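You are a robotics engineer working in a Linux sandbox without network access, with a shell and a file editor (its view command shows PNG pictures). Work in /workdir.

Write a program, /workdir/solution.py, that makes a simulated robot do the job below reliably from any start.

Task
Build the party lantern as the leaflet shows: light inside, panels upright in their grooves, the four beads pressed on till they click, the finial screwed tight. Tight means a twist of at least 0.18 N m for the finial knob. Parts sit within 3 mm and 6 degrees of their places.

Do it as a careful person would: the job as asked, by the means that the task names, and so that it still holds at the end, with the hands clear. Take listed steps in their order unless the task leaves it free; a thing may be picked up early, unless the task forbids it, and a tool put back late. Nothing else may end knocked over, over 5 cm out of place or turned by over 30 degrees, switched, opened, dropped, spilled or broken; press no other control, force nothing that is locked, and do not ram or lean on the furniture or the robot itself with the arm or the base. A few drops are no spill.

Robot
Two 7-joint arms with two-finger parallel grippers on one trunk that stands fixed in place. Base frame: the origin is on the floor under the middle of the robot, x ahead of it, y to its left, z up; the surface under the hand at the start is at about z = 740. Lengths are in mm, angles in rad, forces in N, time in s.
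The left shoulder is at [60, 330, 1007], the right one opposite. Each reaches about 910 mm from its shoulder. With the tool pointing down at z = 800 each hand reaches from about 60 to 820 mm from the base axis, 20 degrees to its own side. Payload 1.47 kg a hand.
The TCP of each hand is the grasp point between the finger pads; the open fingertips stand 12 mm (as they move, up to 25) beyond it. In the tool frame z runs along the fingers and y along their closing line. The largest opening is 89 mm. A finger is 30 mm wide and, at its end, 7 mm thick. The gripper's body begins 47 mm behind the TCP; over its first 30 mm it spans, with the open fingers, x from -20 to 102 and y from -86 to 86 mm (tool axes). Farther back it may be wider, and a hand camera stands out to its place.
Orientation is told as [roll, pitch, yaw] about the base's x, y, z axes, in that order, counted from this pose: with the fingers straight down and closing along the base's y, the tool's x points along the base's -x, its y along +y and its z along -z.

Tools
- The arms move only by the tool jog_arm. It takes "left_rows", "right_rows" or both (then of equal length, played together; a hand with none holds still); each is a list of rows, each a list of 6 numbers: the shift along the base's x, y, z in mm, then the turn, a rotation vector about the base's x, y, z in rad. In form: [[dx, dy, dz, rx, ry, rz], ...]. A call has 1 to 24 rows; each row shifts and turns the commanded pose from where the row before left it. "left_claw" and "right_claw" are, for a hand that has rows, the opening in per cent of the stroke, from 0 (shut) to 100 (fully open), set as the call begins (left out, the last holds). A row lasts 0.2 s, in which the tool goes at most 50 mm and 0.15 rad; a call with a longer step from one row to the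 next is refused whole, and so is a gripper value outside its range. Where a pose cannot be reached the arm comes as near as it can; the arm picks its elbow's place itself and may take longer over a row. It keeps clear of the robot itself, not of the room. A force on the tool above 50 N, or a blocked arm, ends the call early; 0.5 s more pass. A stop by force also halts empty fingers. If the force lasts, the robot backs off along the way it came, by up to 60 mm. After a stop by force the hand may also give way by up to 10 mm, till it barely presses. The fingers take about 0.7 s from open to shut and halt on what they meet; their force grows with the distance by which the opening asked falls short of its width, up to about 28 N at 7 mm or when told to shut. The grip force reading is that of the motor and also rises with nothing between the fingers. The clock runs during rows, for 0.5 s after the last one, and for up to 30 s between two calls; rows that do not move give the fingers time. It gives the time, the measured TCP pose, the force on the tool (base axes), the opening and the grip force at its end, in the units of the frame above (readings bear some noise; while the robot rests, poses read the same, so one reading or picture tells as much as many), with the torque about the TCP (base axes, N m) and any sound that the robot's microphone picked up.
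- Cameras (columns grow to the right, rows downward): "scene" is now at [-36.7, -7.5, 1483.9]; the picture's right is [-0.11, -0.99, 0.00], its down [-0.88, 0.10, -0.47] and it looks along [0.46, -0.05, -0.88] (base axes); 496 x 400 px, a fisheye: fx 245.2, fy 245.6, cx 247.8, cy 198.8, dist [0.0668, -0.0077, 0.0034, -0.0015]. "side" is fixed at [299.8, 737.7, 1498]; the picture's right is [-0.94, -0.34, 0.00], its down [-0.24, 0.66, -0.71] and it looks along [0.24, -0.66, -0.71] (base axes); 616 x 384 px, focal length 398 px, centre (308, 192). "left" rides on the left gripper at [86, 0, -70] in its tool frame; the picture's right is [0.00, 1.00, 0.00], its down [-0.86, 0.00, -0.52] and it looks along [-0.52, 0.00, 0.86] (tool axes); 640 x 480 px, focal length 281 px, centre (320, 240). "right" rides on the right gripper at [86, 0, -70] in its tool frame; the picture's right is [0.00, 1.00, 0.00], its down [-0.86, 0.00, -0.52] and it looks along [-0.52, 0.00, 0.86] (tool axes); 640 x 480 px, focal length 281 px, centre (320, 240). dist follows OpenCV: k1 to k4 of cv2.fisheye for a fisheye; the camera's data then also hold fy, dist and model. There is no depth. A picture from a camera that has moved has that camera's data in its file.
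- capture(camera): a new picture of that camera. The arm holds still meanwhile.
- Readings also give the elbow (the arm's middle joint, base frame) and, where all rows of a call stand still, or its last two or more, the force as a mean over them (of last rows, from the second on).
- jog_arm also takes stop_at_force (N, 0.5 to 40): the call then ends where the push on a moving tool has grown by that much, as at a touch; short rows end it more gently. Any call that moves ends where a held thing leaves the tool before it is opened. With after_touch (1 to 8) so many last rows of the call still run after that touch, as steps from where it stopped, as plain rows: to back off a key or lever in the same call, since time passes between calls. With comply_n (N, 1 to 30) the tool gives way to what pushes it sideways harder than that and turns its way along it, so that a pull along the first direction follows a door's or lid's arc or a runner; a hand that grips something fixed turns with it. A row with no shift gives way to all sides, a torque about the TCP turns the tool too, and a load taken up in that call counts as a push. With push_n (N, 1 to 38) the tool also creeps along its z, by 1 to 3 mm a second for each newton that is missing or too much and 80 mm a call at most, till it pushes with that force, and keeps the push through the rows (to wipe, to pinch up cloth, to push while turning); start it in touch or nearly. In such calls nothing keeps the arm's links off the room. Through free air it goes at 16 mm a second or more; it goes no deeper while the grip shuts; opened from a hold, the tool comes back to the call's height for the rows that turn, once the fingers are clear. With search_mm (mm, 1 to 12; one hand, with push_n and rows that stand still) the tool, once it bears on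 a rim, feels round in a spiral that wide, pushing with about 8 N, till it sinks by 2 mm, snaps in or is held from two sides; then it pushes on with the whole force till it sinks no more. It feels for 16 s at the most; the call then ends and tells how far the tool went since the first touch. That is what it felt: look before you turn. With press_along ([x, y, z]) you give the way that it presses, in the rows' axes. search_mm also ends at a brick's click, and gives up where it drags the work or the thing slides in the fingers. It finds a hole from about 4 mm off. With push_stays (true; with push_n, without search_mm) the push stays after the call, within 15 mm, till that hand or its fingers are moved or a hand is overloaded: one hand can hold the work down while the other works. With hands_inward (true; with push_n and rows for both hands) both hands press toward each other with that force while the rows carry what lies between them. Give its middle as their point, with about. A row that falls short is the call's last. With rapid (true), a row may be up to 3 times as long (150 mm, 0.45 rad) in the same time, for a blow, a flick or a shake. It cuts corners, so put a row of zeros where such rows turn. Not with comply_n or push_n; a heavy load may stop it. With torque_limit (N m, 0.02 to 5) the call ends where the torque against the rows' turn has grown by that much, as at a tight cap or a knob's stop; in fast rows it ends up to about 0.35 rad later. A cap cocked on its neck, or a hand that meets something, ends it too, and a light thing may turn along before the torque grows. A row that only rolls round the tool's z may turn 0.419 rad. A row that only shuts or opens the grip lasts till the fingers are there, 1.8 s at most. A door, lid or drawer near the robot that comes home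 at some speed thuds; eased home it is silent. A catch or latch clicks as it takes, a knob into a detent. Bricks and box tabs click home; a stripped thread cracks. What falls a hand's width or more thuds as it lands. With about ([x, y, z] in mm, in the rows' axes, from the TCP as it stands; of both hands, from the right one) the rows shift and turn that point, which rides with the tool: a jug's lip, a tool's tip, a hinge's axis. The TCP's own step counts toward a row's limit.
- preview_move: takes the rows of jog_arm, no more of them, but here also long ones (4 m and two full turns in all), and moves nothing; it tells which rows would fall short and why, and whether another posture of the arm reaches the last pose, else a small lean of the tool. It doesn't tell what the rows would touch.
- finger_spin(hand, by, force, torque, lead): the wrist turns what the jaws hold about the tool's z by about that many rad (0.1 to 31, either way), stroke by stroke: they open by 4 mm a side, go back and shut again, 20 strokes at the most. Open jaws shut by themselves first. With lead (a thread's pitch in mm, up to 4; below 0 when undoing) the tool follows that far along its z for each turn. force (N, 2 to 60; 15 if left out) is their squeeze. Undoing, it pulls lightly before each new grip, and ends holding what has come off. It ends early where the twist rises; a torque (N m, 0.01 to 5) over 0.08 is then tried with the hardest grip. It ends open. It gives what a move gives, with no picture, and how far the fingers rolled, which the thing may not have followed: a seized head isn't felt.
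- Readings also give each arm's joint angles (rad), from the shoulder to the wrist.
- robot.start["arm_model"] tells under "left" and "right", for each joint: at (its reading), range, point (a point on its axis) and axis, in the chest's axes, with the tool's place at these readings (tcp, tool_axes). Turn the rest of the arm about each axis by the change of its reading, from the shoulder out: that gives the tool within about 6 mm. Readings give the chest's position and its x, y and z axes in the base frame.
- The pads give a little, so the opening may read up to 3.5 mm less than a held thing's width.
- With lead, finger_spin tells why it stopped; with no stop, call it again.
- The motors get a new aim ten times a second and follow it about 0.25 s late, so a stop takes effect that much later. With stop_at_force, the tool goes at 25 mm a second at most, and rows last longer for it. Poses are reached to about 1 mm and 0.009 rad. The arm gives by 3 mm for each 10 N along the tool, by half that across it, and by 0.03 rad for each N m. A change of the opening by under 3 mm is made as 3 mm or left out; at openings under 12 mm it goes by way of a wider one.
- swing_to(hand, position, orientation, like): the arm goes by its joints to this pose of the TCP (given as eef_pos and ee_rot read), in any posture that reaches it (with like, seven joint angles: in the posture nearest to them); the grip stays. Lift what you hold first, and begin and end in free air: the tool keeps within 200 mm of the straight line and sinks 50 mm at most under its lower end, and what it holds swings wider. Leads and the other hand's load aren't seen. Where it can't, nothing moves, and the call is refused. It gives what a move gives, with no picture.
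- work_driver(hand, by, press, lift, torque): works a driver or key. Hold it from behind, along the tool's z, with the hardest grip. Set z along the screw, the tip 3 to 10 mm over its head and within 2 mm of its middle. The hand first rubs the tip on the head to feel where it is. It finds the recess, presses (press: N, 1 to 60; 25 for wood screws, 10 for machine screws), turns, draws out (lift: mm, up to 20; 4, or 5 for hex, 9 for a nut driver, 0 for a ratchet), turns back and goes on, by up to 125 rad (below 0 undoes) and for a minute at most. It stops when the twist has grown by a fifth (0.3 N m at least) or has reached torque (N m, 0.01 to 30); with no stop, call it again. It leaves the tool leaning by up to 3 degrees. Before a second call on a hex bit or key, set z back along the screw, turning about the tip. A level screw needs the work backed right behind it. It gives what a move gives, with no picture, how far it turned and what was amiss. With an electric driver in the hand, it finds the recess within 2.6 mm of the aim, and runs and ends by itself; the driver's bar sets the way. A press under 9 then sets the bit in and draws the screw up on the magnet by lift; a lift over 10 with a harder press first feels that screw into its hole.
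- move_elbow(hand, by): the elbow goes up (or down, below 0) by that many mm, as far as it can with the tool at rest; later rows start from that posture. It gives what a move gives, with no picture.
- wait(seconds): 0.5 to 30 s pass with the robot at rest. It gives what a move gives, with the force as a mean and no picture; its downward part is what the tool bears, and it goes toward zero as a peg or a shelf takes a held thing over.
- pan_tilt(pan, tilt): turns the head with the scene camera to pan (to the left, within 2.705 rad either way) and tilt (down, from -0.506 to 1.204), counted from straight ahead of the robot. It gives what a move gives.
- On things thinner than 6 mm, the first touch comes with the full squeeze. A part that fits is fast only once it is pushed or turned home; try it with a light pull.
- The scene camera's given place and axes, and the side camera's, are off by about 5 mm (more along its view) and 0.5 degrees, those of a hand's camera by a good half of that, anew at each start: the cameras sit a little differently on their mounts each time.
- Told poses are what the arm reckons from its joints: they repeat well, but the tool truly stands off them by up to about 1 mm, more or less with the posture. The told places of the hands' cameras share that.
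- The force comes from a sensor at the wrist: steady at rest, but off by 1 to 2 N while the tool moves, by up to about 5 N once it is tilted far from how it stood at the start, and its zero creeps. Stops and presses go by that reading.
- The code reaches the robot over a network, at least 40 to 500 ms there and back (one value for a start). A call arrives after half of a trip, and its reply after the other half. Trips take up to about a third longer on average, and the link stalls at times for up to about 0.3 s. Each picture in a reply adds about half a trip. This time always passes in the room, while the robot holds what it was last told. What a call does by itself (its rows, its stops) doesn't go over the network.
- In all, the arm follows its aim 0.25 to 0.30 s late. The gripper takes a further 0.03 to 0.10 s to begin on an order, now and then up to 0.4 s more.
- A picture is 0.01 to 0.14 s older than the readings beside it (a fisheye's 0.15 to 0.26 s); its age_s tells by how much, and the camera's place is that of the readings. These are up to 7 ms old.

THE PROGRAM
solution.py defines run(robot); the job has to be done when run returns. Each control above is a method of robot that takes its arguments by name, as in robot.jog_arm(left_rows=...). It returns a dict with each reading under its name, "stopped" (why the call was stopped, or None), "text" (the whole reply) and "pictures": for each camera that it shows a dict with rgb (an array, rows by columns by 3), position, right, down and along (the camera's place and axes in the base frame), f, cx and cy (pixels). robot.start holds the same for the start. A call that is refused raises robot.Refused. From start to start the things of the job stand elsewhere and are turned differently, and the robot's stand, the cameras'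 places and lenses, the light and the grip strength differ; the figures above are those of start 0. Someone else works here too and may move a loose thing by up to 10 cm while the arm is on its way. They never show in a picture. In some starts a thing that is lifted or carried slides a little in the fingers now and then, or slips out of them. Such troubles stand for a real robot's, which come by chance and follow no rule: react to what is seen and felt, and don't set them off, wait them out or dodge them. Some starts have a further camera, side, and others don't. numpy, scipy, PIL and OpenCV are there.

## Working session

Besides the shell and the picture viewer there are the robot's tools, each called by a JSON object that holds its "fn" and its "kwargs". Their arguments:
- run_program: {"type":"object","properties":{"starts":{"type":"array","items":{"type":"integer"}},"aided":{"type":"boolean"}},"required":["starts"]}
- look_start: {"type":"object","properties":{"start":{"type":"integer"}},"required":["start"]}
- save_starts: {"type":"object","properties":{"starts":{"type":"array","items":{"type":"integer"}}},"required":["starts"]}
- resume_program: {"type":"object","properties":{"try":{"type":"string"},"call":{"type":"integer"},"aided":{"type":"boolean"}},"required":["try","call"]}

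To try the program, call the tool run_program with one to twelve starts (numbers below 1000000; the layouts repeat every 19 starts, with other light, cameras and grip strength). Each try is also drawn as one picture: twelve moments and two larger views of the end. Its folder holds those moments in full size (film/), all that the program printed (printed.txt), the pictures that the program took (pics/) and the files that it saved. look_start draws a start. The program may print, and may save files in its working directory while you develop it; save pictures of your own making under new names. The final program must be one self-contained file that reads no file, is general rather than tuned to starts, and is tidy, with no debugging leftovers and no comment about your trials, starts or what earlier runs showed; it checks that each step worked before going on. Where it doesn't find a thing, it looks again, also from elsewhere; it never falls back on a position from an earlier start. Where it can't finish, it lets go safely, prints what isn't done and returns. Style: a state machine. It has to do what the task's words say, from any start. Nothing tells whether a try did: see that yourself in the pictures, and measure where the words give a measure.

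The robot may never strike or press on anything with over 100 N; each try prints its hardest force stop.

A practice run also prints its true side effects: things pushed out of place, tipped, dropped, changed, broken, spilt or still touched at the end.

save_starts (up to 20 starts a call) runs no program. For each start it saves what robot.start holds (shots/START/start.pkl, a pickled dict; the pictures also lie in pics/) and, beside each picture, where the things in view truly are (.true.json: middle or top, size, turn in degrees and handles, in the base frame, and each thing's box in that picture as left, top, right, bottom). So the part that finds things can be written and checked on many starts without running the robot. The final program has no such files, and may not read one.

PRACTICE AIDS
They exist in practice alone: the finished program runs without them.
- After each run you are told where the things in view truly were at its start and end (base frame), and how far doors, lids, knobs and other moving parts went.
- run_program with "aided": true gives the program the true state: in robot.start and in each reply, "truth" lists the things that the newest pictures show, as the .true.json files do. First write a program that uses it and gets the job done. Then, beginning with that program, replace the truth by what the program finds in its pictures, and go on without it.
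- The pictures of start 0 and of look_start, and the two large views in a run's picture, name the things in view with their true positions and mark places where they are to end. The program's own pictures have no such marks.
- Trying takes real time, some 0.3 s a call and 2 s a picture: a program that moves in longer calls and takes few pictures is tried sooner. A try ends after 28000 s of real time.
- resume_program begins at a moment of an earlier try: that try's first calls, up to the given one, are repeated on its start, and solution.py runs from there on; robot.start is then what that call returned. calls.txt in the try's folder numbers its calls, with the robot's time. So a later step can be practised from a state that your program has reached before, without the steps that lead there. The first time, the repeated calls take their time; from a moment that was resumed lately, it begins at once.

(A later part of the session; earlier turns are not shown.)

```bash
cd /workdir && python3 lg.py 014_start20 228 280 -w 260
```

```text
# 014_start20
 plan bead right 5.20 lean 20.00 0.40 (318.8,47.7,778.6 y-1.0 t20.0) (492.0,73.2,913.0 y167.4 t20.0) ok
== approach call 229 clock 431 real 2008 cpu 73 bead 7 tries 0
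230 R[-110.4 -22.1 0 -0.498 -0.327 2.9]x24 c35.96 -> t447.6 [322.0 48.8 951.5] [0.045 -0.328 -0.148] F[0.4 0.3 0.2] T[-0.04 0.08 -0.02] o32.5
231 R[-4.6 -0.919 -128.0 -0.043 -0.013 0.119]x5 c35.96 -> t449.3 [317.7 48.3 823.1] [-0.002 -0.349 -0.014] F[0.1 0.1 0] T[0 0.03 0] o32.5
 track bead (322.0,47.4,749.1 y-0.7 t0.0) 0.87 61 moved 0.26
== grasp call 232 clock 449 real 2029 cpu 73 bead 7 tries 1
233 R[0.121 -0.229 0 0 0 -0]x1 -> t450.6 [317.7 47.9 822.9] [0 -0.349 -0.014] F[0.3 0 0.4] T[0.01 0.08 0] o32.5
234 R[0 0 -45.0 0 0 0]x4 saf=6 -> t453.6 [318.1 47.7 778.5] [-0.002 -0.349 -0.014] F[0.2 0.3 0.5] T[-0.03 0.08 -0.02] o32.5
 track bead (322.1,47.2,748.6 y2.4 t0.0) 0.71 65 moved 0.23
236 R[0 0 0 0 0 0]x1 c0.00 -> t455.2 [318.1 47.9 777.9] [-0.002 -0.349 -0.014] F[0.2 -0.1 0.4] T[0.02 0.07 0] o17.6
237 R[0 0 28.0 0 0 0]x2 saf=20 -> t457.1 [317.8 47.6 806.3] [0 -0.349 -0.014] F[0.6 0.1 0.1] T[0 0.12 -0.01] o17.6
238 R[0 0 17.0 -0 0 -0]x1 -> t458.1 [318.2 47.6 823.0] [0 -0.349 -0.016] F[0.7 0.4 0.3] T[-0.05 0.14 -0.03] o17.6
 held (7.3,-0.2,28.8 y-0.0 t20.0) 0.71 0.68 46
== carry call 239 clock 458 real 2061 cpu 73 bead 7 tries 1
240 R[128.1 18.9 124.6 0.304 0.57 -2.5]x24 -> t464.2 [446.2 65.9 947.7] [-0.136 -0.098 -2.5] F[0.4 0.2 0.4] T[-0.04 0.05 0] o17.6
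241 R[44.8 6.6 0 -0.183 0.232 -0.795]x8 -> t466.5 [491.0 72.5 948.2] [-0.004 -0.349 2.9] F[-0.1 -0.4 0.3] T[0.05 -0.05 -0.03] o17.6
242 R[0 0 -16.0 0 0 0]x1 saf=6 -> t468.0 [491.3 72.2 931.7] [-0.004 -0.349 2.9] F[0.1 -0.3 0.4] T[0.03 -0.03 -0.02] o17.6
== line_up call 242 clock 468 real 2092 cpu 73 bead 7 tries 1
 held (7.1,-0.1,29.0 y-0.0 t20.0) 0.67 0.64 47
 lantern (436.2,17.0,748.1 y2.2 t0.0) 0.53 657
 error [0.374 1.2 0.038 -3.0 1.1 -5.1]
244 R[0 1.2 0 0 0 0]x1 -> t469.4 [491.4 73.3 931.8] [-0.004 -0.349 2.9] F[-0.2 -0.2 0.2] T[0.02 -0.05 -0.02] o17.6
 settled [0 -0.017 -0.226 -3.7 0.876 -4.5]
== seat call 244 clock 469 real 2097 cpu 73 bead 7 tries 1
245 R[0 0 -22.0 0 0 0]x11 saf=6 -> t472.7 [491.0 73.4 913.4] [-0.004 -0.349 2.9] F[-0.2 -0.7 0.7] T[0.05 -0.03 -0.03] o17.6 STOP stopped in row 11 (right hand): the force on the tool changed by as mu
 lowered 1.13 [-0.2 -0.7 0.7]
== click call 245 clock 473 real 2127 cpu 74 bead 7 tries 1
246 R[0 0 0 0 0 0]x8 push_n=17  comply_n=2 -> t475.1 [491.1 73.3 913.2] [-0.012 -0.344 2.9] F[-2.2 -2.3 16.9] T[-0.01 0.06 -0.02] o17.6
 pressed 0.91 [-2.2 -2.3 16.9] False
247 R[0 0 0 0 0 0]x1 c35.96 -> t476.6 [491.0 73.1 913.4] [-0.012 -0.344 2.9] F[-0.3 -0.3 0.2] T[0.05 -0.07 -0.03] o31.6
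248 R[0 0 55.0 0 0 0]x2 -> t477.8 [489.3 71.3 956.0] [0 -0.346 2.9] F[0.1 -0.4 0] T[0.06 -0.01 -0.03] o31.6
249 R[1.8 2.0 12.2 0 0 0]x1 -> t478.8 [490.7 73.4 968.3] [0 -0.346 2.9] F[-0.1 -0.5 -0.4] T[0.07 -0.01 -0.04] o31.6
== press_home call 249 clock 479 real 2186 cpu 74 bead 7 tries 1
 TRUTH lantern post [384.0, -40.0, 816.0] y-87.0 t0.0
 lantern (436.3,17.0,748.0 y2.3 t0.1) 0.58 660
251 R[5.1 -0.883 -22.1 0 0 0]x2 c0.00 -> t480.6 [496.9 72.6 947.5] [0 -0.346 2.9] F[-0.3 -0.1 0.2] T[0.03 -0.05 -0.03] o0.0
252 R[0 0 -24.0 0 0 0]x10 saf=4 -> t483.3 [496.4 72.8 929.9] [0 -0.346 2.9] F[-0.2 -0.3 1.0] T[0.02 -0.03 -0.01] o0.0 STOP stopped in row 10 (right hand): the force on the tool changed by as mu
253 R[0 0 0 0 0 0]x8 push_n=24  comply_n=2 -> t485.7 [498.3 73.1 928.4] [-0.012 -0.344 2.9] F[-0.6 -2.6 24.0] T[0.03 0.09 -0.03] o0.0
 pressed 24 2.40 [-0.6 -2.6 24.0] False
254 R[0 0 0 0 0 0]x8 push_n=31  comply_n=2 -> t488.0 [498.4 72.4 927.9] [-0.01 -0.347 2.9] F[-1.8 -3.0 32.1] T[0 0.12 -0.01] o0.0
 pressed 31 1.90 [-1.8 -3.0 32.1] False
255 R[0 0 0 0 0 0]x8 push_n=38  comply_n=2 -> t490.4 [498.6 72.3 927.7] [-0.009 -0.359 2.9] F[-0.8 -2.0 37.9] T[0.06 0.12 -0.02] o0.0
 pressed 38 1.70 [-0.8 -2.0 37.9] False
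256 R[0 0 -1.0 0 0 0]x3 -> t491.8 [498.6 72.3 927.7] [-0.009 -0.359 2.9] F[-0.7 -2.0 37.7] T[0.06 0.13 -0.03] o0.0
 pressed more [-0.7 -2.0 37.7] False
257 R[0 0 -1.0 0 0 0]x3 -> t493.2 [498.6 72.4 927.6] [-0.009 -0.359 2.9] F[-1.2 -2.4 39.4] T[0.06 0.16 -0.03] o0.0
 pressed more [-1.2 -2.4 39.4] False
258 R[0 0 -1.0 0 0 0]x3 -> t494.5 [498.6 72.4 927.6] [-0.011 -0.359 2.9] F[-1.8 -3.0 40.8] T[0.06 0.18 -0.03] o0.0
 pressed more [-1.8 -3.0 40.8] False
259 R[0 0 -1.0 0 0 0]x3 -> t495.9 [498.7 72.5 927.6] [-0.011 -0.361 2.9] F[-2.2 -3.2 42.5] T[0.01 0.2 0] o0.0
 pressed more [-2.2 -3.2 42.5] False
260 R[0 0 -1.0 0 0 0]x3 -> t497.3 [498.7 72.6 927.6] [-0.011 -0.359 2.9] F[-2.7 -3.9 44.0] T[0.01 0.22 0] o0.0
 pressed more [-2.7 -3.9 44.0] False
261 R[0 0 20.0 0 0 0]x1 -> t498.2 [497.7 71.0 928.2] [0 -0.363 2.9] F[4.3 2.4 16.4] T[0.15 -0.08 -0.08] o0.0
262 R[0 0 55.0 0 0 0]x2 c35.96 -> t499.4 [493.6 67.8 969.7] [0.019 -0.373 2.9] F[-0.1 -0.1 -0.4] T[0.01 -0.01 -0.02] o32.0
263 R[5.0 4.5 13.5 0.022 -0.019 0]x1 -> t500.4 [498.3 72.4 983.2] [-0.009 -0.358 2.9] F[-0.1 -0.5 0] T[0.07 -0.03 -0.04] o32.0
== press_home call 263 clock 500 real 2412 cpu 74 bead 7 tries 4
 TRUTH blossom panel [492.0, 20.0, 819.0] y92.0 t0.0 | top frame [436.0, 18.0, 877.0] y2.0 t0.0 | large roof [288.0, -192.0, 804.0] y-95.0 t0.0
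 lantern (436.6,17.5,748.1 y2.3 t0.1) 0.59 644
265 R[-1.8 0.579 -37.3 0 0 0]x2 c0.00 -> t502.4 [496.3 73.0 946.1] [-0.005 -0.361 2.9] F[-0.7 -0.7 0.1] T[0.1 -0.1 -0.06] o0.0
266 R[0 0 -24.0 0 0 0]x10 saf=4 -> t504.9 [496.8 73.4 929.7] [-0.005 -0.361 2.9] F[0.1 -0.3 1.0] T[0.04 -0.01 -0.02] o0.0 STOP stopped in row 9 (right hand): the force on the tool changed by as muc
267 R[0 0 0 0 0 0]x8 push_n=24  comply_n=2 -> t507.3 [498.3 73.8 928.3] [-0.021 -0.353 2.9] F[-1.5 -2.6 23.8] T[0.01 0.05 -0.03] o0.0
 pressed 24 2.39 [-1.5 -2.6 23.8] False
268 R[0 0 0 0 0 0]x8 push_n=31  comply_n=2 -> t509.7 [498.6 73.7 928.1] [-0.019 -0.363 2.9] F[-0.8 -2.5 30.3] T[0.03 0.08 -0.01] o0.0
 pressed 31 2.19 [-0.8 -2.5 30.3] False
269 R[0 0 0 0 0 0]x8 push_n=38  comply_n=2 -> t512.1 [498.6 73.1 927.8] [-0.01 -0.372 2.9] F[-0.5 -2.8 38.9] T[0.04 0.14 -0.05] o0.0
 pressed 38 1.89 [-0.5 -2.8 38.9] False
270 R[0 0 -1.0 0 0 0]x3 -> t513.4 [498.6 73.2 927.8] [-0.012 -0.372 2.9] F[-0.4 -2.5 38.9] T[0 0.16 -0.03] o0.0
 pressed more [-0.4 -2.5 38.9] False
271 R[0 0 -1.0 0 0 0]x3 -> t514.8 [498.6 73.3 927.8] [-0.012 -0.372 2.9] F[-1.3 -3.3 40.4] T[0 0.16 -0.03] o0.0
 pressed more [-1.3 -3.3 40.4] False
272 R[0 0 -1.0 0 0 0]x3 -> t516.2 [498.6 73.4 927.8] [-0.012 -0.372 2.9] F[-1.8 -3.7 42.0] T[-0.02 0.17 -0.01] o0.0
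 pressed more [-1.8 -3.7 42.0] False
273 R[0 0 -1.0 0 0 0]x3 -> t517.5 [498.6 73.6 927.8] [-0.012 -0.372 2.9] F[-2.2 -4.1 43.3] T[-0.03 0.21 0] o0.0
 pressed more [-2.2 -4.1 43.3] False
274 R[0 0 -1.0 0 0 0]x3 -> t518.9 [498.6 73.6 927.8] [-0.016 -0.372 2.9] F[-1.7 -3.1 44.7] T[-0.03 0.23 -0.03] o0.0
 pressed more [-1.7 -3.1 44.7] False
275 R[0 0 20.0 0 0 0]x1 -> t520.0 [497.6 71.5 928.3] [-0.002 -0.377 2.9] F[3.1 1.3 17.9] T[0.1 -0.05 -0.06] o0.0
276 R[0 0 55.0 0 0 0]x2 c35.96 -> t521.2 [493.9 69.2 969.3] [0.018 -0.386 2.9] F[-0.5 -0.6 -0.4] T[0.09 -0.06 -0.06] o32.0
277 R[4.7 3.9 14.0 0.022 -0.019 0]x1 -> t522.2 [498.3 72.8 984.0] [-0.012 -0.377 2.9] F[0 -0.7 0.1] T[0.1 -0.01 -0.05] o32.0
== check call 277 clock 522 real 2577 cpu 74 bead 7 tries 7
 TRUTH lantern post [379.0, 70.0, 816.0] y-86.0 t0.0 | blossom panel [382.0, 15.0, 819.0] y93.0 t0.0 | blossom panel [435.0, 72.0, 819.0] y2.0 t0.0
 lantern (436.5,17.6,748.3 y2.3 t0.1) 0.60 648
 checked (-0.2,0.5,1.7 y0.0 t0.0) 0.84 59
== choose call 278 clock 522 real 2578 cpu 74 bead 6 tries 0
279 R[-199.5 -573.2 106.5 -0.249 -0.323 -1.2]x20 -> t530.8 [298.5 -500.7 1090.2] [0 -0.005 1.7] F[0 0.1 0.1] T[-0.01 0.01 0] o32.0
280 swing_to hand=right position=[300.0, -500.0, 1090.0] orientation=[0.0, 0.0, 1.689980957194133] like=[0.05, -0.72, -0.44, 2.23, -0.28, 1.58, 1.165314758999589] -> t532.0 [299.8 -500.5 1090.2] [0 -0.004 1.7] F[0 -0.1 0.3] T[0.02 0.01 -0.01] o32.0
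```

```bash
cd /workdir && python3 lg.py '014_start*' -g "pressed" -w 100 | awk '{ if ($1=="#") {printf "\n%s: ", $2} else { $2=""; gsub(/False/,"-"); gsub(/True/,"CLICK |"); printf "%s ", $0 } }' | sed -e 's/  */ /g' | fold -w 240; cat lib.py
```

```text
014_start19: 247 -0.07 [-3.0 0.8 16.0] CLICK | 268 1.12 [-1.6 -0.5 16.7] - 275 24 0.75 [-5.8 0.6 24.1] CLICK | 294 -0.55 [-4.5 1.5 16.6] CLICK | 355 0.73 [-3.8 1.8 16.7] CLICK | 
014_start20: 246 0.91 [-2.2 -2.3 16.9] - 253 24 2.40 [-0.6 -2.6 24.0] - 254 31 1.90 [-1.8 -3.0 32.1] - 255 38 1.70 [-0.8 -2.0 37.9] - 256 more [-0.7 -2.0 37.7] - 257 more [-1.2 -2.4 39.4] - 258 more [-1.8 -3.0 40.8] - 259 more [-2.2 -3.2 42
.5] - 260 more [-2.7 -3.9 44.0] - 267 24 2.39 [-1.5 -2.6 23.8] - 268 31 2.19 [-0.8 -2.5 30.3] - 269 38 1.89 [-0.5 -2.8 38.9] - 270 more [-0.4 -2.5 38.9] - 271 more [-1.3 -3.3 40.4] - 272 more [-1.8 -3.7 42.0] - 273 more [-2.2 -4.1 43.3] - 2
74 more [-1.7 -3.1 44.7] - 297 1.21 [-2.0 1.3 16.3] - 304 24 0.73 [-2.2 2.7 23.1] CLICK | 329 -0.02 [-0.6 1.8 17.2] - 336 24 0.65 [-2.3 2.8 24.6] - 337 31 0.35 [-1.2 2.4 30.2] CLICK | 398 0.88 [-1.1 2.5 17.1] - 405 24 1.13 [0 3.3 22.9] - 40
6 31 0.63 [0.4 3.1 30.7] - 407 38 0.13 [1.8 3.4 38.5] - 408 more [1.4 3.0 40.1] - 409 more [0.8 3.2 41.8] - 410 more [0.6 3.3 43.4] - 411 more [0.4 3.7 44.9] - 412 more [0.4 3.6 45.0] - 419 24 0.61 [2.6 2.8 24.0] - 420 31 -2.39 [3.4 2.9 28.
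6] CLICK | 
014_start21: 255 1.20 [-0.8 -0.6 16.1] - 262 24 0.55 [-2.2 -2.7 23.7] CLICK | 284 0.53 [-2.7 -0.2 15.9] - 291 24 0.55 [-4.4 1.0 23.9] CLICK | 318 -0.30 [-2.5 -1.2 15.1] - 325 24 1.24 [-2.5 -1.9 24.1] CLICK | 350 0.87 [-2.6 0.1 16.3] - 357 2
4 0.73 [-1.8 0.9 22.9] - 358 31 0.53 [-1.8 0.2 30.8] - 359 38 -0.07 [-2.9 0.4 37.0] CLICK | 
014_start22: 259 0.72 [-1.8 0.9 16.2] - 266 24 0.55 [-1.4 0.8 22.2] CLICK | 286 0.69 [-1.3 0.8 16.3] - 293 24 1.82 [-1.5 1.1 23.1] - 294 31 1.62 [-0.4 0.2 31.7] - 295 38 1.32 [-0.6 1.3 37.0] - 296 more [-1.1 1.7 39.4] CLICK | 319 1.79 [0.1 
0.5 16.2] - 326 24 1.48 [-2.9 2.4 23.8] - 327 31 1.18 [-1.5 1.6 30.3] - 328 38 0.78 [-0.1 1.8 37.3] CLICK | 353 -1.06 [-0.9 1.6 16.6] CLICK | 
014_start23: 264 0.20 [-1.6 1.4 16.1] CLICK | 285 -0.46 [-2.6 2.5 17.8] CLICK | 313 -0.03 [-1.5 0.9 15.8] - 320 24 1.13 [-1.8 1.8 23.4] - 321 31 0.23 [-1.6 1.3 30.3] CLICK | 346 3.12 [0 1.0 15.6] - 353 24 1.38 [-2.9 2.8 23.6] - 354 31 0.38 
[-0.8 1.3 30.7] CLICK | 
014_start25: 269 0.16 [-0.7 -0.2 16.2] - 276 24 0.71 [-2.5 0.4 23.6] CLICK | 296 1.11 [-1.8 1.0 17.3] - 303 24 1.74 [-3.0 2.1 23.6] - 304 31 1.54 [-2.6 0.8 31.2] CLICK | 327 -0.17 [-1.8 0.4 15.0] CLICK | 377 1.26 [-0.8 -0.2 16.7] - 384 24 0
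.81 [-2.6 -0.4 22.6] CLICK | 
014_start28: 286 0.46 [-2.8 0.8 17.1] - 293 24 1.24 [-3.8 1.4 22.3] CLICK | 317 1.47 [0.1 0.3 14.5] - 324 24 1.11 [-3.0 -2.3 23.4] CLICK | 345 2.48 [-2.0 1.2 16.5] - 352 24 1.11 [-2.4 2.6 22.5] CLICK | 376 1.35 [-2.2 1.2 16.1] - 383 24 0.77
 [-2.9 2.8 23.8] - 384 31 -0.43 [-2.9 2.5 30.7] CLICK | 
014_start29: 263 -0.81 [0.4 -0.4 14.6] CLICK | 289 1.22 [-1.6 1.3 17.4] - 296 24 1.20 [-3.1 1.2 22.1] CLICK | 321 1.73 [-1.7 1.8 16.5] - 328 24 1.27 [-1.5 1.9 22.7] CLICK | 377 0.78 [-2.3 -1.1 16.1] - 384 24 0.88 [-2.6 -0.6 23.4] CLICK | 
014_start30: 252 -0.25 [-0.5 0.4 15.3] CLICK | 279 1.30 [-1.8 1.8 17.0] - 286 24 0.96 [-2.5 1.1 22.7] CLICK | 334 -0.14 [-1.5 0.5 14.4] - 341 24 0.76 [-2.6 1.7 22.8] CLICK | 
014_start31: 268 1.42 [-0.5 -1.0 15.5] - 275 24 0.70 [-2.6 0 22.9] CLICK | 299 1.29 [-0.1 -0.4 16.2] - 306 24 0.49 [-2.2 0.3 23.1] CLICK | 328 1.86 [-0.8 0.6 15.0] - 335 24 0.98 [-2.0 1.9 22.2] CLICK | 355 0.93 [-1.5 0.9 16.1] - 362 24 0.34
 [-2.0 0.9 23.9] CLICK | 
014_start32: 252 -0.19 [-2.5 1.2 16.9] CLICK | 292 -0.51 [-1.4 1.2 16.3] - 299 24 0.03 [-3.0 2.6 23.9] CLICK | 324 0.14 [-1.4 1.1 15.1] CLICK | 
014_start34: 274 -0.59 [-3.3 -1.7 16.4] CLICK | 300 1.05 [-1.3 -0.6 16.8] CLICK | 329 1.45 [-3.2 -1.1 16.7] - 336 24 0.57 [-3.5 -1.3 23.6] CLICK | 364 -0.44 [-0.6 -1.3 15.5] - 371 24 1.19 [-2.9 0.4 22.7] CLICK | """development: loads the sources as one module"""
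import glob as _g, pickle, json, time, sys
for _f in sorted(_g.glob('/workdir/src/[a-y]_*.py')): exec(compile(open(_f).read(),_f,'exec'))
note=lambda *a:None
np.set_printoptions(suppress=True,linewidth=200,precision=2)
from mont import mont
def told_camera(p): 
    u,_,v=np.linalg.svd(np.c_[p['right'],p['down'],p['along']]); return pose(p['position'],u@v)
def told_tool(d,h): return pose(d[h+'_eef_pos'],Rotation.from_euler('xyz',d[h+'_ee_rot']).as_matrix()@DOWN)
def load_log(path):
    L=pickle.load(open(path,'rb')); out=[]; M={}
    for n,h,p,d in L: M.setdefault(h,[]).append(inverse(told_tool(d,h))@told_camera(p))
    M={h:pose(np.mean([m[:3,3] for m in ms],0),Rotation.from_matrix([m[:3,:3] for m in ms]).mean().as_matrix()) for h,ms in M.items()}
    for n,h,p,d in L:
        q=Picture(p,told_camera(p)@inverse(M[h]),M[h],d[h+'_opening']); q.name=n; q.side=h; q.d=d; out.append(q)
    return out
def truth(s):
    T={}
    for t in json.load(open(f'/workdir/shots/{s%19}/pics/000_scene.true.json'))['things']: T.setdefault(t['name'],[]).append(t)
    return T
def project(pic,pts): return pic.pixels(apply(inverse(pic.camera),np.atleast_2d(pts)))
def brief(p): return '(%.1f,%.1f,%.1f y%.1f t%.1f)'%(*p[:3,3],math.degrees(yaw_of(p)),math.degrees(tilt_of(p)))
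def draw(pic,items,scale=3,crop=None,gamma=0.7,size=None,text=None):
    """items: (shape,pose[,others])"""
    ms=[Match(pic,it[0],it[1],(list(it[2]) if len(it)>2 else [])+([] if it[0] is FINGER else pic.hand()),2) for it in items]
    if crop is None:
        u=np.vstack([project(pic,apply(it[1],it[0].corners)) for it in items]); lo=np.maximum(u.min(0)-15,0); hi=np.minimum(u.max(0)+15,pic.size)
        if (hi-lo).min()<5: lo,hi=np.zeros(2),pic.size
        crop=[int(lo[0]),int(lo[1]),int(hi[0]),int(hi[1])]
    im=pic.rgb[crop[1]:crop[3],crop[0]:crop[2]]
    if size: scale=size/max(im.shape[:2])
    im=cv2.resize((255*(im/255)**gamma).astype('u1'),None,fx=scale,fy=scale,interpolation=cv2.INTER_CUBIC)
    for m in ms:
        for f,n,o,w in zip(m.found,m.normals,m.off,m.weights):
            q=((f-o*n-crop[:2]+.5)*scale-.5)*8
            cv2.circle(im,(int(q[0]),int(q[1])),9 if scale>1.5 else 5,(0,255,255) if abs(o)<1 and w>.15 else (255,0,255),-1,cv2.LINE_AA,3)
    im=np.ascontiguousarray(im[::-1,::-1])
    if text: cv2.putText(im,text,(2,12),0,.45,(255,255,0),1)
    return im
import re as _re, io as _io
from PIL import Image as _Im
class Run:
    """a try's saved states and pictures"""
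    def __init__(s,name):
        s.dir=_g.glob(f'/workdir/runs/*{name}')[0]; s.S=pickle.load(open(s.dir+'/states.pkl','rb')); s.open={}; o={'left':88.7,'right':88.7}
        for l in open(s.dir+'/log.txt'):
            m=_re.match(r'(\d+) (?:jog_arm |finger_spin hand=)(left|right).* o([\d.]+) j7',l)
            if m: o[m[2]]=float(m[3])
            m=_re.match(r'(\d+) capture camera=(left|right)',l)
            if m: s.open[int(m[1])]=(m[2],o[m[2]])
    def state(s,n,name=None):
        k=[k for k in s.S if k[0]<=n and (name is None or k[1]==name)][-1]
        K={k.name:k for k in (BASE,LIGHT,POST,PANEL,FRAME,BEAD,LARGE_ROOF,SMALL_ROOF,FINIAL,STORE,LEAFLET)}
        SH={'s:'+n:k.shape for n,k in K.items()}; SH.update({'h:'+k.name:v for k,v in HOLDERS.items()})
        class U(pickle.Unpickler):
            def persistent_load(u,i): return globals()[i[2:]] if i[:2]=='c:' else K[i[2:]] if i[:2]=='k:' else SH.get(i)
        b=U(_io.BytesIO(s.S[k])).load(); built,b.scene.built,b.scene.lantern=b.scene.built,[],BASE.shape
        b.scene.built=built[:-1]
        for a in b.arms: a.__dict__.setdefault('wound',False); a.__dict__.setdefault('offset',np.zeros(3))
        if built: b.scene.add_to_lantern(built[-1])
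        return b
    def pic(s,n,b=None,raw=False):
        side,op=s.open[n]; b=b or s.state(10**6); arm=[a for a in b.arms if a.side==side][0]
        f=sorted((f for f in _g.glob(f'{s.dir}/pics/*.png') if '/000_' not in f),key=lambda f:int(f.split('/')[-1].split('_')[0]))[list(s.open).index(n)-len(s.open)]; assert side in f; shot=json.load(open(f[:-3]+'json')); shot['rgb']=np.array(_Im.open(f).convert('RGB'))
        arm.opening=op; p=arm.picture(shot); p.side=side; p.n=n
        if s.dir.split('/')[-1]<'012' and not raw: p.mount=s.mount(side)
        return p
    def mount(s,side):
        """old runs: measured anew"""
        import os
        f=f'{s.dir}/mount_{side}.npy'
        if not os.path.exists(f):
            ns=[n for n in s.open if s.open[n][0]==side][:3]; ps=[s.pic(n,raw=True) for n in ns]
            for p in ps: p.mount=MOUNT
            calibrate(ps,s.state(30).scene.base); np.save(f,ps[0].mount)
        return np.load(f)
    def pics(s,a,b):
        st=s.state(10**6); return [s.pic(n,st) for n in s.open if a<=n<=b]
```

```bash
cd /workdir && python3 lg.py 014_start29 430 700 -g "==|TROUBLE|STOP|TRUTH|plan|held|inspected|found|track" -w 200 | grep -v "== choose" | head -90; cat runs/014_start29/printed.txt | tail
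```

```text
# 014_start29
430 == line_up call 430 clock 743 real 3122 cpu 88 small roof 2 tries 1
431  TRUTH small roof [641.0, 0.0, 1006.0] y-90.0 t1.0
431  held (-3.0,0.5,40.8 y0.1 t10.0) 0.86 0.76 173
433 == seat call 433 clock 745 real 3132 cpu 88 small roof 2 tries 1
434 == release call 434 clock 750 real 3167 cpu 88 small roof 2 tries 1
436 == check call 436 clock 753 real 3180 cpu 88 small roof 2 tries 1
437  TRUTH large roof [641.0, -1.0, 930.0] y-180.0 t0.0 | small roof [642.0, -1.0, 964.0] y-90.0 t0.0
437 == inspect call 437 clock 753 real 3182 cpu 88 finial 1 tries 0
441  inspected finial (633.1,-374.7,761.9 y163.4 t90.0) 0.79 0.89 headroom 0.00
443  plan finial right 6.13 lean 60.00 0.25 (614.0,-369.0,779.1 y163.4 t30.0) (550.9,-291.9,779.2 y-90.0 t33.1) ok
443 == approach call 443 clock 762 real 3220 cpu 93 finial 1 tries 0
445  track finial (633.8,-374.4,761.9 y163.7 t90.0) 0.65 77 moved 0.78
445 == grasp call 445 clock 770 real 3227 cpu 93 finial 1 tries 1
448  track finial (633.5,-374.8,762.0 y162.7 t90.0) 0.68 89 moved 0.54
452  held (6.7,0.1,24.8 y-0.0 t60.0) 0.75 0.70 81
452 == carry call 452 clock 779 real 3277 cpu 93 finial 1 tries 1
454 == set_down call 454 clock 785 real 3303 cpu 93 finial 1 tries 1
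455  held (6.5,0.1,25.1 y0.0 t60.0) 0.56 0.56 80
459 == inspect call 459 clock 791 real 3335 cpu 93 finial 1 tries 1
463  inspected finial (552.8,-292.5,750.6 y2.4 t0.4) 0.77 0.92 headroom 1.48
465  plan finial right 0.04 lean 0.00 0.00 (552.9,-292.4,777.9 y167.4 t0.4) (550.9,-198.2,776.3 y180.0 t0.0) ok
465 == approach call 465 clock 798 real 3376 cpu 102 finial 1 tries 1
467  track finial (552.8,-292.4,750.7 y2.4 t0.4) 0.82 75 moved 0.11
467 == grasp call 467 clock 808 real 3382 cpu 102 finial 1 tries 2
470  track finial (553.2,-292.5,750.8 y2.1 t0.4) 0.75 88 moved 0.40
474  held (0.2,-0.0,27.2 y0.0 t0.1) 0.84 0.83 82
474 == carry call 474 clock 817 real 3422 cpu 102 finial 1 tries 2
476 == set_down call 476 clock 820 real 3434 cpu 102 finial 1 tries 2
477  held (0.2,0.0,27.2 y0.0 t0.0) 0.77 0.86 83
479 479 R[0 0 -40.0 0 0 0]x4 saf=4 -> t823.9 [551.6 -199.0 778.3] [-0.011 -0.007 3.1] F[-0.5 0.1 0.8] T[-0.03 -0.08 0.01] o25.3 STOP stopped in row 4 (right hand): the force on the tool changed by as muc
482 == inspect call 482 clock 827 real 3470 cpu 102 finial 1 tries 2
486  inspected finial (551.2,-197.9,751.1 y1.6 t0.9) 0.74 0.94 headroom 1.97
488  plan finial right 0.06 lean 0.00 0.00 (551.2,-197.5,778.5 y-88.4 t0.9) (675.9,-223.2,776.3 y-90.0 t0.0) ok
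488 == approach call 488 clock 832 real 3513 cpu 110 finial 1 tries 2
490  track finial (551.0,-197.3,751.1 y0.4 t0.9) 0.85 76 moved 0.61
490 == grasp call 490 clock 842 real 3519 cpu 110 finial 1 tries 3
493  track finial (550.9,-196.8,751.2 y1.3 t0.9) 0.68 88 moved 0.51
497  held (-0.2,-0.0,27.2 y-0.0 t0.0) 0.83 0.85 84
497 == carry call 497 clock 851 real 3562 cpu 110 finial 1 tries 3
499 == set_down call 499 clock 855 real 3581 cpu 110 finial 1 tries 3
500  held (-0.3,0.0,27.3 y0.0 t0.0) 0.87 0.88 84
504 == inspect call 504 clock 861 real 3611 cpu 110 finial 1 tries 3
508  inspected finial (675.5,-223.7,749.0 y-0.4 t0.0) 0.83 0.90 headroom 0.00
510  plan finial right 0.00 lean 0.00 0.00 (675.5,-223.7,776.3 y179.6 t0.0) (675.9,-223.2,776.3 y180.0 t0.0) ok
510 == approach call 510 clock 866 real 3653 cpu 119 finial 1 tries 3
512  track finial (675.2,-223.5,749.2 y-0.0 t0.0) 0.83 71 moved 0.43
512 == grasp call 512 clock 877 real 3658 cpu 119 finial 1 tries 4
515  track finial (675.1,-223.6,749.5 y0.4 t0.0) 0.70 87 moved 0.17
519  held (0.7,0.1,26.9 y-0.0 t0.1) 0.77 0.81 81
519 == carry call 519 clock 887 real 3700 cpu 119 finial 1 tries 4
521 == set_down call 521 clock 890 real 3715 cpu 119 finial 1 tries 4
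522  held (1.1,0.1,26.5 y-0.0 t0.0) 0.78 0.79 81
526 == inspect call 526 clock 896 real 3751 cpu 119 finial 1 tries 4
530  inspected finial (675.6,-223.3,750.7 y3.9 t0.2) 0.81 0.92 headroom 1.68
532  plan finial right 0.02 lean 0.00 0.00 (675.6,-223.2,778.0 y-86.1 t0.2) (525.9,-273.2,776.3 y-90.0 t0.0) ok
532 == approach call 532 clock 901 real 3781 cpu 125 finial 1 tries 4
534  track finial (675.7,-222.5,750.7 y2.3 t0.2) 0.82 74 moved 0.85
534 == grasp call 534 clock 909 real 3785 cpu 125 finial 1 tries 5
537  track finial (675.4,-222.3,750.8 y3.1 t0.2) 0.75 88 moved 0.38
541  held (-0.7,0.0,26.9 y-0.0 t0.0) 0.86 0.87 87
541 == carry call 541 clock 918 real 3823 cpu 126 finial 1 tries 5
543 == set_down call 543 clock 925 real 3853 cpu 126 finial 1 tries 5
544  held (-0.9,-0.0,27.1 y0.0 t0.0) 0.82 0.82 87
546 546 R[0 0 -40.0 0 0 0]x4 saf=4 -> t928.6 [527.3 -272.8 777.4] [0 0.002 -1.6] F[-0.6 -0.1 0.6] T[0.02 -0.09 0.01] o25.3 STOP stopped in row 4 (right hand): the force on the tool changed by as muc
549 == inspect call 549 clock 932 real 3880 cpu 126 finial 1 tries 5
553  inspected finial (526.9,-273.3,749.0 y-88.8 t0.0) 0.80 0.91 headroom 0.00
555  plan finial right 0.00 lean 0.00 0.00 (526.9,-273.3,776.3 y-178.8 t0.0) (525.9,-273.2,776.3 y180.0 t0.0) ok
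555 == approach call 555 clock 937 real 3920 cpu 134 finial 1 tries 5
557  track finial (526.5,-273.2,749.2 y-89.1 t0.0) 0.79 78 moved 0.39
557 == grasp call 557 clock 947 real 3925 cpu 134 finial 1 tries 6
560  track finial (526.7,-273.0,749.3 y-89.0 t0.0) 0.66 88 moved 0.33
564  held (0.6,0.0,26.2 y0.0 t0.0) 0.70 0.80 83
564 == carry call 564 clock 957 real 3956 cpu 134 finial 1 tries 6
566 == set_down call 566 clock 959 real 3963 cpu 134 finial 1 tries 6
567  held (0.9,-0.0,25.9 y-0.0 t0.0) 0.72 0.82 83
569 569 R[0 0 -40.0 0 0 0]x4 saf=4 -> t963.4 [524.4 -274.1 776.3] [-0.002 0.004 3.1] F[-0.3 0.1 0.6] T[0 -0.07 0.01] o25.3 STOP stopped in row 4 (right hand): the force on the tool changed by as muc
572 == inspect call 572 clock 967 real 3997 cpu 134 finial 1 tries 6
576  inspected finial (524.9,-273.5,749.0 y2.8 t0.0) 0.75 0.90 headroom 0.00
578  plan finial right 0.00 lean 0.00 0.00 (524.9,-273.5,776.3 y-87.2 t0.0) (625.9,-273.2,776.3 y-90.0 t0.0) ok
578 == approach call 578 clock 972 real 4032 cpu 143 finial 1 tries 6
580  track finial (525.4,-273.7,749.1 y5.4 t0.0) 0.78 75 moved 0.59
580 == grasp call 580 clock 983 real 4035 cpu 143 finial 1 tries 7
583  track finial (525.4,-273.8,749.7 y4.0 t0.0) 0.71 88 moved 0.07
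587  held (0.2,-0.0,26.2 y0.0 t0.0) 0.86 0.89 88
587 == carry call 587 clock 991 real 4066 cpu 143 finial 1 tries 7
589 == set_down call 589 clock 994 real 4078 cpu 143 finial 1 tries 7
590  held (0.5,0.0,25.9 y-0.0 t0.0) 0.86 0.89 86
592 592 R[0 0 -40.0 0 0 0]x4 saf=4 -> t998.6 [626.3 -274.2 776.3] [0.003 -0.002 -1.6] F[0 0.1 0.9] T[-0.01 -0.03 0.01] o25.6 STOP stopped in row 4 (right hand): the force on the tool changed by as muc
595 == inspect call 595 clock 1002 real 4107 cpu 143 finial 1 tries 7
grasp: the panel is not between the fingers
Not done: finial (1)
```

```bash
cd /workdir && cat src/g_plan.py
```

```text
# ------------------------------------------------------------------ planning

GAP = 14.0          # how much wider than a part the fingers open
HOVER = 8.0         # a part is lined up this far above the lantern's top

Hold = namedtuple("Hold", "cost lean tool")         # tool is the tool's pose in the part's frame
End = namedtuple("End", "cost part lift")           # a part's pose, left or reached by a straight lift
Plan = namedtuple("Plan", "arm seen hold pick put seats")       # seen: the part's pose when it was planned


@functools.lru_cache(maxsize=None)
def holds_of(kind):
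    """The ways to hold a kind of part; the first has the tool on the part's axis."""
    grip, holds = GRIPS[kind], []
    fingers, rest = hand_shapes(round(grip.width + 3))
    for lean in np.radians([0, 10, 20, 30] + [45, 60, 70, 80, 90] * (len(kind.rests) > 1)):
        pads = [(edge, bite) for edge in (0, 4, 8) for bite in (grip.bite, 5)]
        if not lean:
            pads = [(edge, grip.bite) for edge in ((0,) if kind.period else (0, -8, 8))]
        for side in (1, -1) if lean else (1,):
            axes = turn(Y * side * lean) @ DOWN
            for slide in grip.slides:
                for edge, bite in pads:
                    tool = pose(grip.touch + X * slide + axes @ (side * edge, 0, bite - tip_reach(grip.width)), axes)
                    if (clearance(fingers, tool, kind.shape, np.eye(4), 2) > 0.7
                            and clearance(rest, tool, kind.shape, np.eye(4), 5) > 3):
                        holds.append(Hold(0.05 * abs(edge) + 0.1 * (grip.bite - bite) + 0.02 * abs(slide), lean, tool))
    return holds


class Planner:
    """Chooses an arm and a hold for a part, and ways through the air."""

    def __init__(self, scene, arms):
        self.scene, self.arms, self.working = scene, arms, None

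    def hand_over_to(self, arm):
        """Makes this the working arm, once the other one is out of the way."""
        for other in self.arms:
            if other is not arm:
                self.park(other)
        if arm.wound and not arm.load:
            self.park(arm)
        self.working = arm

    def park(self, arm):
        if apart(arm.tool, arm.parking()) > 20 or arm.wound:
            self.working = arm
            if arm.follow(self.route(arm, arm.parking(), arm.opening)):
                raise Trouble(f"the {arm.side} arm was stopped: {arm.stopped}")
            arm.swing_to_parking()

    def obstacles(self, without=None):
        return Obstacles(self.scene.bodies(without))

    def crowding(self, arm, tool, width, obstacles):
        """How cramped the hand is on its way straight down to this pose; infinite if it has no room."""
        fingers, rest = hand_shapes(round(width + GAP))
        if (self.scene.headroom(hand_shapes(round(width))[0], tool, 1.5) < 0.6
                or self.scene.headroom(fingers, tool, 1.5) < 0.6 or self.scene.headroom(rest, tool, 3) < 6):
            return math.inf
        way = [raised(tool, height) for height in (0, 15, 35, 70)]
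        near = obstacles.room([(fingers, at) for at in way], 7)
        if near < 0.6:
            return math.inf
        far = obstacles.room([(rest, at) for at in way] + [(FOREARM, arm.forearm(tool))], 15)
        return math.inf if far < 4 else float(3 * ramp(near, 7, 0) + 3 * ramp(far, 15, 3))

    @staticmethod
    def ranked(arm, hold, ends):
        """The ends that the arm reaches with this hold, the easiest first, as (cost, end)."""
        costs = [(end.cost + arm.strain(end.part @ hold.tool), end) for end in ends
                 if arm.span(raised(end.part, end.lift) @ hold.tool) <= arm.SPAN]
        return sorted((item for item in costs if item[0] < math.inf), key=lambda item: item[0])

    def easiest(self, arm, hold, ranked, width, obstacles, banned):
        best = (math.inf, None)
        for cost, end in ranked:
            tool = end.part @ hold.tool
            if cost >= best[0]:
                break
            if not any(other is arm and np.less(gap_between(tool, at), (40, 0.2)).all() for other, at in banned):
                best = min(best, (cost + self.crowding(arm, tool, width, obstacles), end), key=lambda item: item[0])
        return best

    def transfer(self, thing, holds, puts, seats):
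        """The easiest plan that takes the thing to one of puts(hold), or None."""
        kind, obstacles, queue, banned = thing.kind, self.obstacles(thing), [], list(thing.failed)
        top, width = apply(thing.pose, kind.shape.corners)[:, 2].max(), GRIPS[kind].width
        fingers = hand_shapes(round(width + GAP))[0]
        skews = (0.0, 0.2, -0.2, 0.4, -0.4) if kind in KNOBS and tilt_of(thing.pose) > 1 else (0.0,)
        twins = [(8 * abs(skew), upright(thing.middle, skew) @ shifted(twin, -thing.middle))    # the fingers square it
                 for twin in kind.twins(thing.pose) if abs(twin[2, 1]) < 0.6 for skew in skews]
        for hold in holds:
            picks = [End(cost, twin, max(45.0, top + 20 - apply(twin @ hold.tool, fingers.corners)[:, 2].min()))
                     for cost, twin in twins if (twin @ hold.tool)[2, 2] < -0.4]
            for arm in self.arms:
                ends = [self.ranked(arm, hold, picks)]
                ends.append(self.ranked(arm, hold, puts(hold)) if ends[0] else [])
                if all(ends):
                    own = hold._replace(cost=hold.cost + 0.5 * (arm is not self.working))
                    queue.append((own.cost + ends[0][0][0] + ends[1][0][0], len(queue), arm, own, ends, None))
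        heapq.heapify(queue)
        while queue and len(banned) < 20:
            cost, order, arm, hold, ends, plan = heapq.heappop(queue)
            if plan is None:
                pick = self.easiest(arm, hold, ends[0], width, obstacles, banned)
                put = self.easiest(arm, hold, ends[1], width, obstacles, banned) if pick[1] else pick
                if put[1]:
                    plan = Plan(arm, thing.pose, hold, pick[1], put[1], seats)
                    heapq.heappush(queue, (hold.cost + pick[0] + put[0], order, arm, hold, ends, plan))
                continue
            self.hand_over_to(arm)
            beyond = self.beyond_reach(plan)
            note("plan", kind.name, arm.side, cost, "lean", math.degrees(hold.lean), hold.cost, plan.pick.part @ hold.tool, plan.put.part @ hold.tool, "ok" if beyond is None else "no")  #dev
            if beyond is None:
                return plan
            banned.append((arm, beyond))
            queue = [item[:5] + (None,) for item in queue] + [(cost, order, arm, hold, ends, None)]
            heapq.heapify(queue)
        return None

    @staticmethod
    def beyond_reach(plan):
        """Asks the robot; gives the first of the plan's two tool poses that it can't reach."""
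        arm, way = plan.arm, []
        at, twist = arm.aim, arm.twist
        for end in (plan.pick, plan.put):
            tool = end.part @ plan.hold.tool
            hover = raised(tool, end.lift)
            level = max(at[2, 3], hover[2, 3])
            sweep = arm.sweep(raised(at, level - at[2, 3]), raised(hover, level - hover[2, 3]), twist, 6)
            way += [*map(arm.within_reach, sweep), hover, tool, hover]
            if not arm.can_follow(way):
                return tool
            at, twist = hover, arm.twist_of(hover)
        return None

    def free_spots(self, thing, most=5):
        """Roomy places on the mat, well apart from each other."""
        scene, obstacles = self.scene, self.obstacles(thing)
        spots = grid(apply(scene.mat, (*MAT_MIDDLE, 0)), 400, 25.0)
        room = -scene.beyond_mat(spots) + 10
        for low, high in zip(obstacles.lows, obstacles.highs):
            outside = np.maximum(low - spots, spots - high)[:, :2].clip(0)
            room = np.minimum(room, np.linalg.norm(outside, axis=1))
        worth = np.minimum(room, 90) - 0.03 * np.linalg.norm(spots - thing.middle, axis=1)
        chosen = []
        for index in np.argsort(-worth):
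            if (len(chosen) < most and room[index] > thing.kind.shape.high[0] + 20
                    and all(np.linalg.norm(spots[index] - spot) > 70 for spot in chosen)):
                chosen.append(spots[index])
        return chosen

    def set_downs(self, kind, hold, spots, poses):
        """Ends that leave the part on one of the spots, turned as one of the (cost, pose) pairs."""
        fingers, ends = hand_shapes(round(GRIPS[kind].width))[0], []
        for cost, at in poses:
            foot = apply(at, kind.shape.corners)[:, 2].min()
            drop = max(0.0, foot + 1.5 - apply(at @ hold.tool, fingers.corners)[:, 2].min())
            if drop < 5 and (at @ hold.tool)[2, 2] < -0.4:
                ends += [End(cost + 0.3 * drop, upright(spot + Z * (drop - foot), yaw) @ at, 40.0)
                         for spot in spots for yaw in np.arange(0, FULL, FULL / 12)]
        return ends

    def to_lantern(self, thing, place):
        kind, scene = thing.kind, self.scene
        lift = scene.lantern.high[2] + HOVER - place[2, 3]
        ends = [End(0.0, twin, lift) for twin in kind.twins(scene.base @ place)]
        holds = [hold for hold in holds_of(kind) if hold.lean < (0.8 if kind is POST else 0.55)]
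        return self.transfer(thing, holds[:1] if kind is FINIAL else holds, lambda hold: ends, True)

    def to_its_foot(self, thing):
        """Stands the part on a free spot; a squat one rights itself from a slant."""
        kind, spots = thing.kind, self.free_spots(thing)
        slants = (0.0,) if kind.period else (0.0, 0.17, -0.17, 0.32, -0.32, 0.47, -0.47)
        poses = [(5 * abs(slant), pose(axes=turn(Y * slant))) for slant in slants]
        return self.transfer(thing, holds_of(kind), lambda hold: self.set_downs(kind, hold, spots, poses), False)

    def to_a_better_place(self, thing):
        """Lays the part on a free spot as it lies now, but turned another way."""
        kind, spots = thing.kind, self.free_spots(thing)
        poses = [(0.0, pose(axes=turn(Y * side * QUARTER))) for side in (1, -1)]
        return self.transfer(thing, holds_of(kind), lambda hold: self.set_downs(kind, hold, spots, poses), False)

    def route(self, arm, goal, opening):
        """A way up, across and down to the goal; a long one passes higher than the lantern's top."""
        other = next(other for other in self.arms if other is not arm)
        obstacles = Obstacles(self.scene.bodies() + [(PALM, other.tool), (FOREARM, other.forearm(other.tool))])
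        carried = [*arm.load, *((shape, np.eye(4)) for shape in hand_shapes(round(opening)))]
        start = arm.aim
        floor = MAT + (self.scene.lantern.high[2] if apart(start, goal) > 130 else 15)
        wanted = 18 if apart(start, goal) > 20 or gap_between(start, goal)[1] > 0.3 else 4

        def room(tool):
            bodies = [(shape, tool @ at) for shape, at in carried]
            above = min(apply(at, shape.corners)[:, 2].min() for shape, at in bodies) - floor
            return above if above < wanted else obstacles.room(bodies + [(FOREARM, arm.forearm(tool))], 20)

        for level in np.arange(max(start[2, 3], goal[2, 3]), 1250, 20):
            first, last = (raised(at, level - at[2, 3]) for at in (start, goal))
            across = [arm.within_reach(at) for at in [first, *arm.sweep(first, last, arm.twist)]]
            if all(room(at) >= wanted for at in across[::-1]):
                rises, sinks = (int(level - at[2, 3] > 3) for at in (start, goal))
                return across[:1] * (2 * rises) + across[1:] + across[-1:] * sinks + [goal]
        raise Trouble(f"the {arm.side} arm has no free way")

    def view(self, arm, point, height, twist):
        """A pose from which the arm's camera sees the point well, at least this high above it."""
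        tool = arm.posed(point + Z * height, twist)
        obstacles, hand = self.obstacles(), hand_shapes(round(STROKE))
        for extra in range(0, 300, 15):
            at = arm.within_reach(shifted(tool, Z * extra + tool[:3, 0] * (0.45 * (height + extra) - 55)))
            if obstacles.room([(shape, at) for shape in hand], 25) >= 25:
                break
        return at
```

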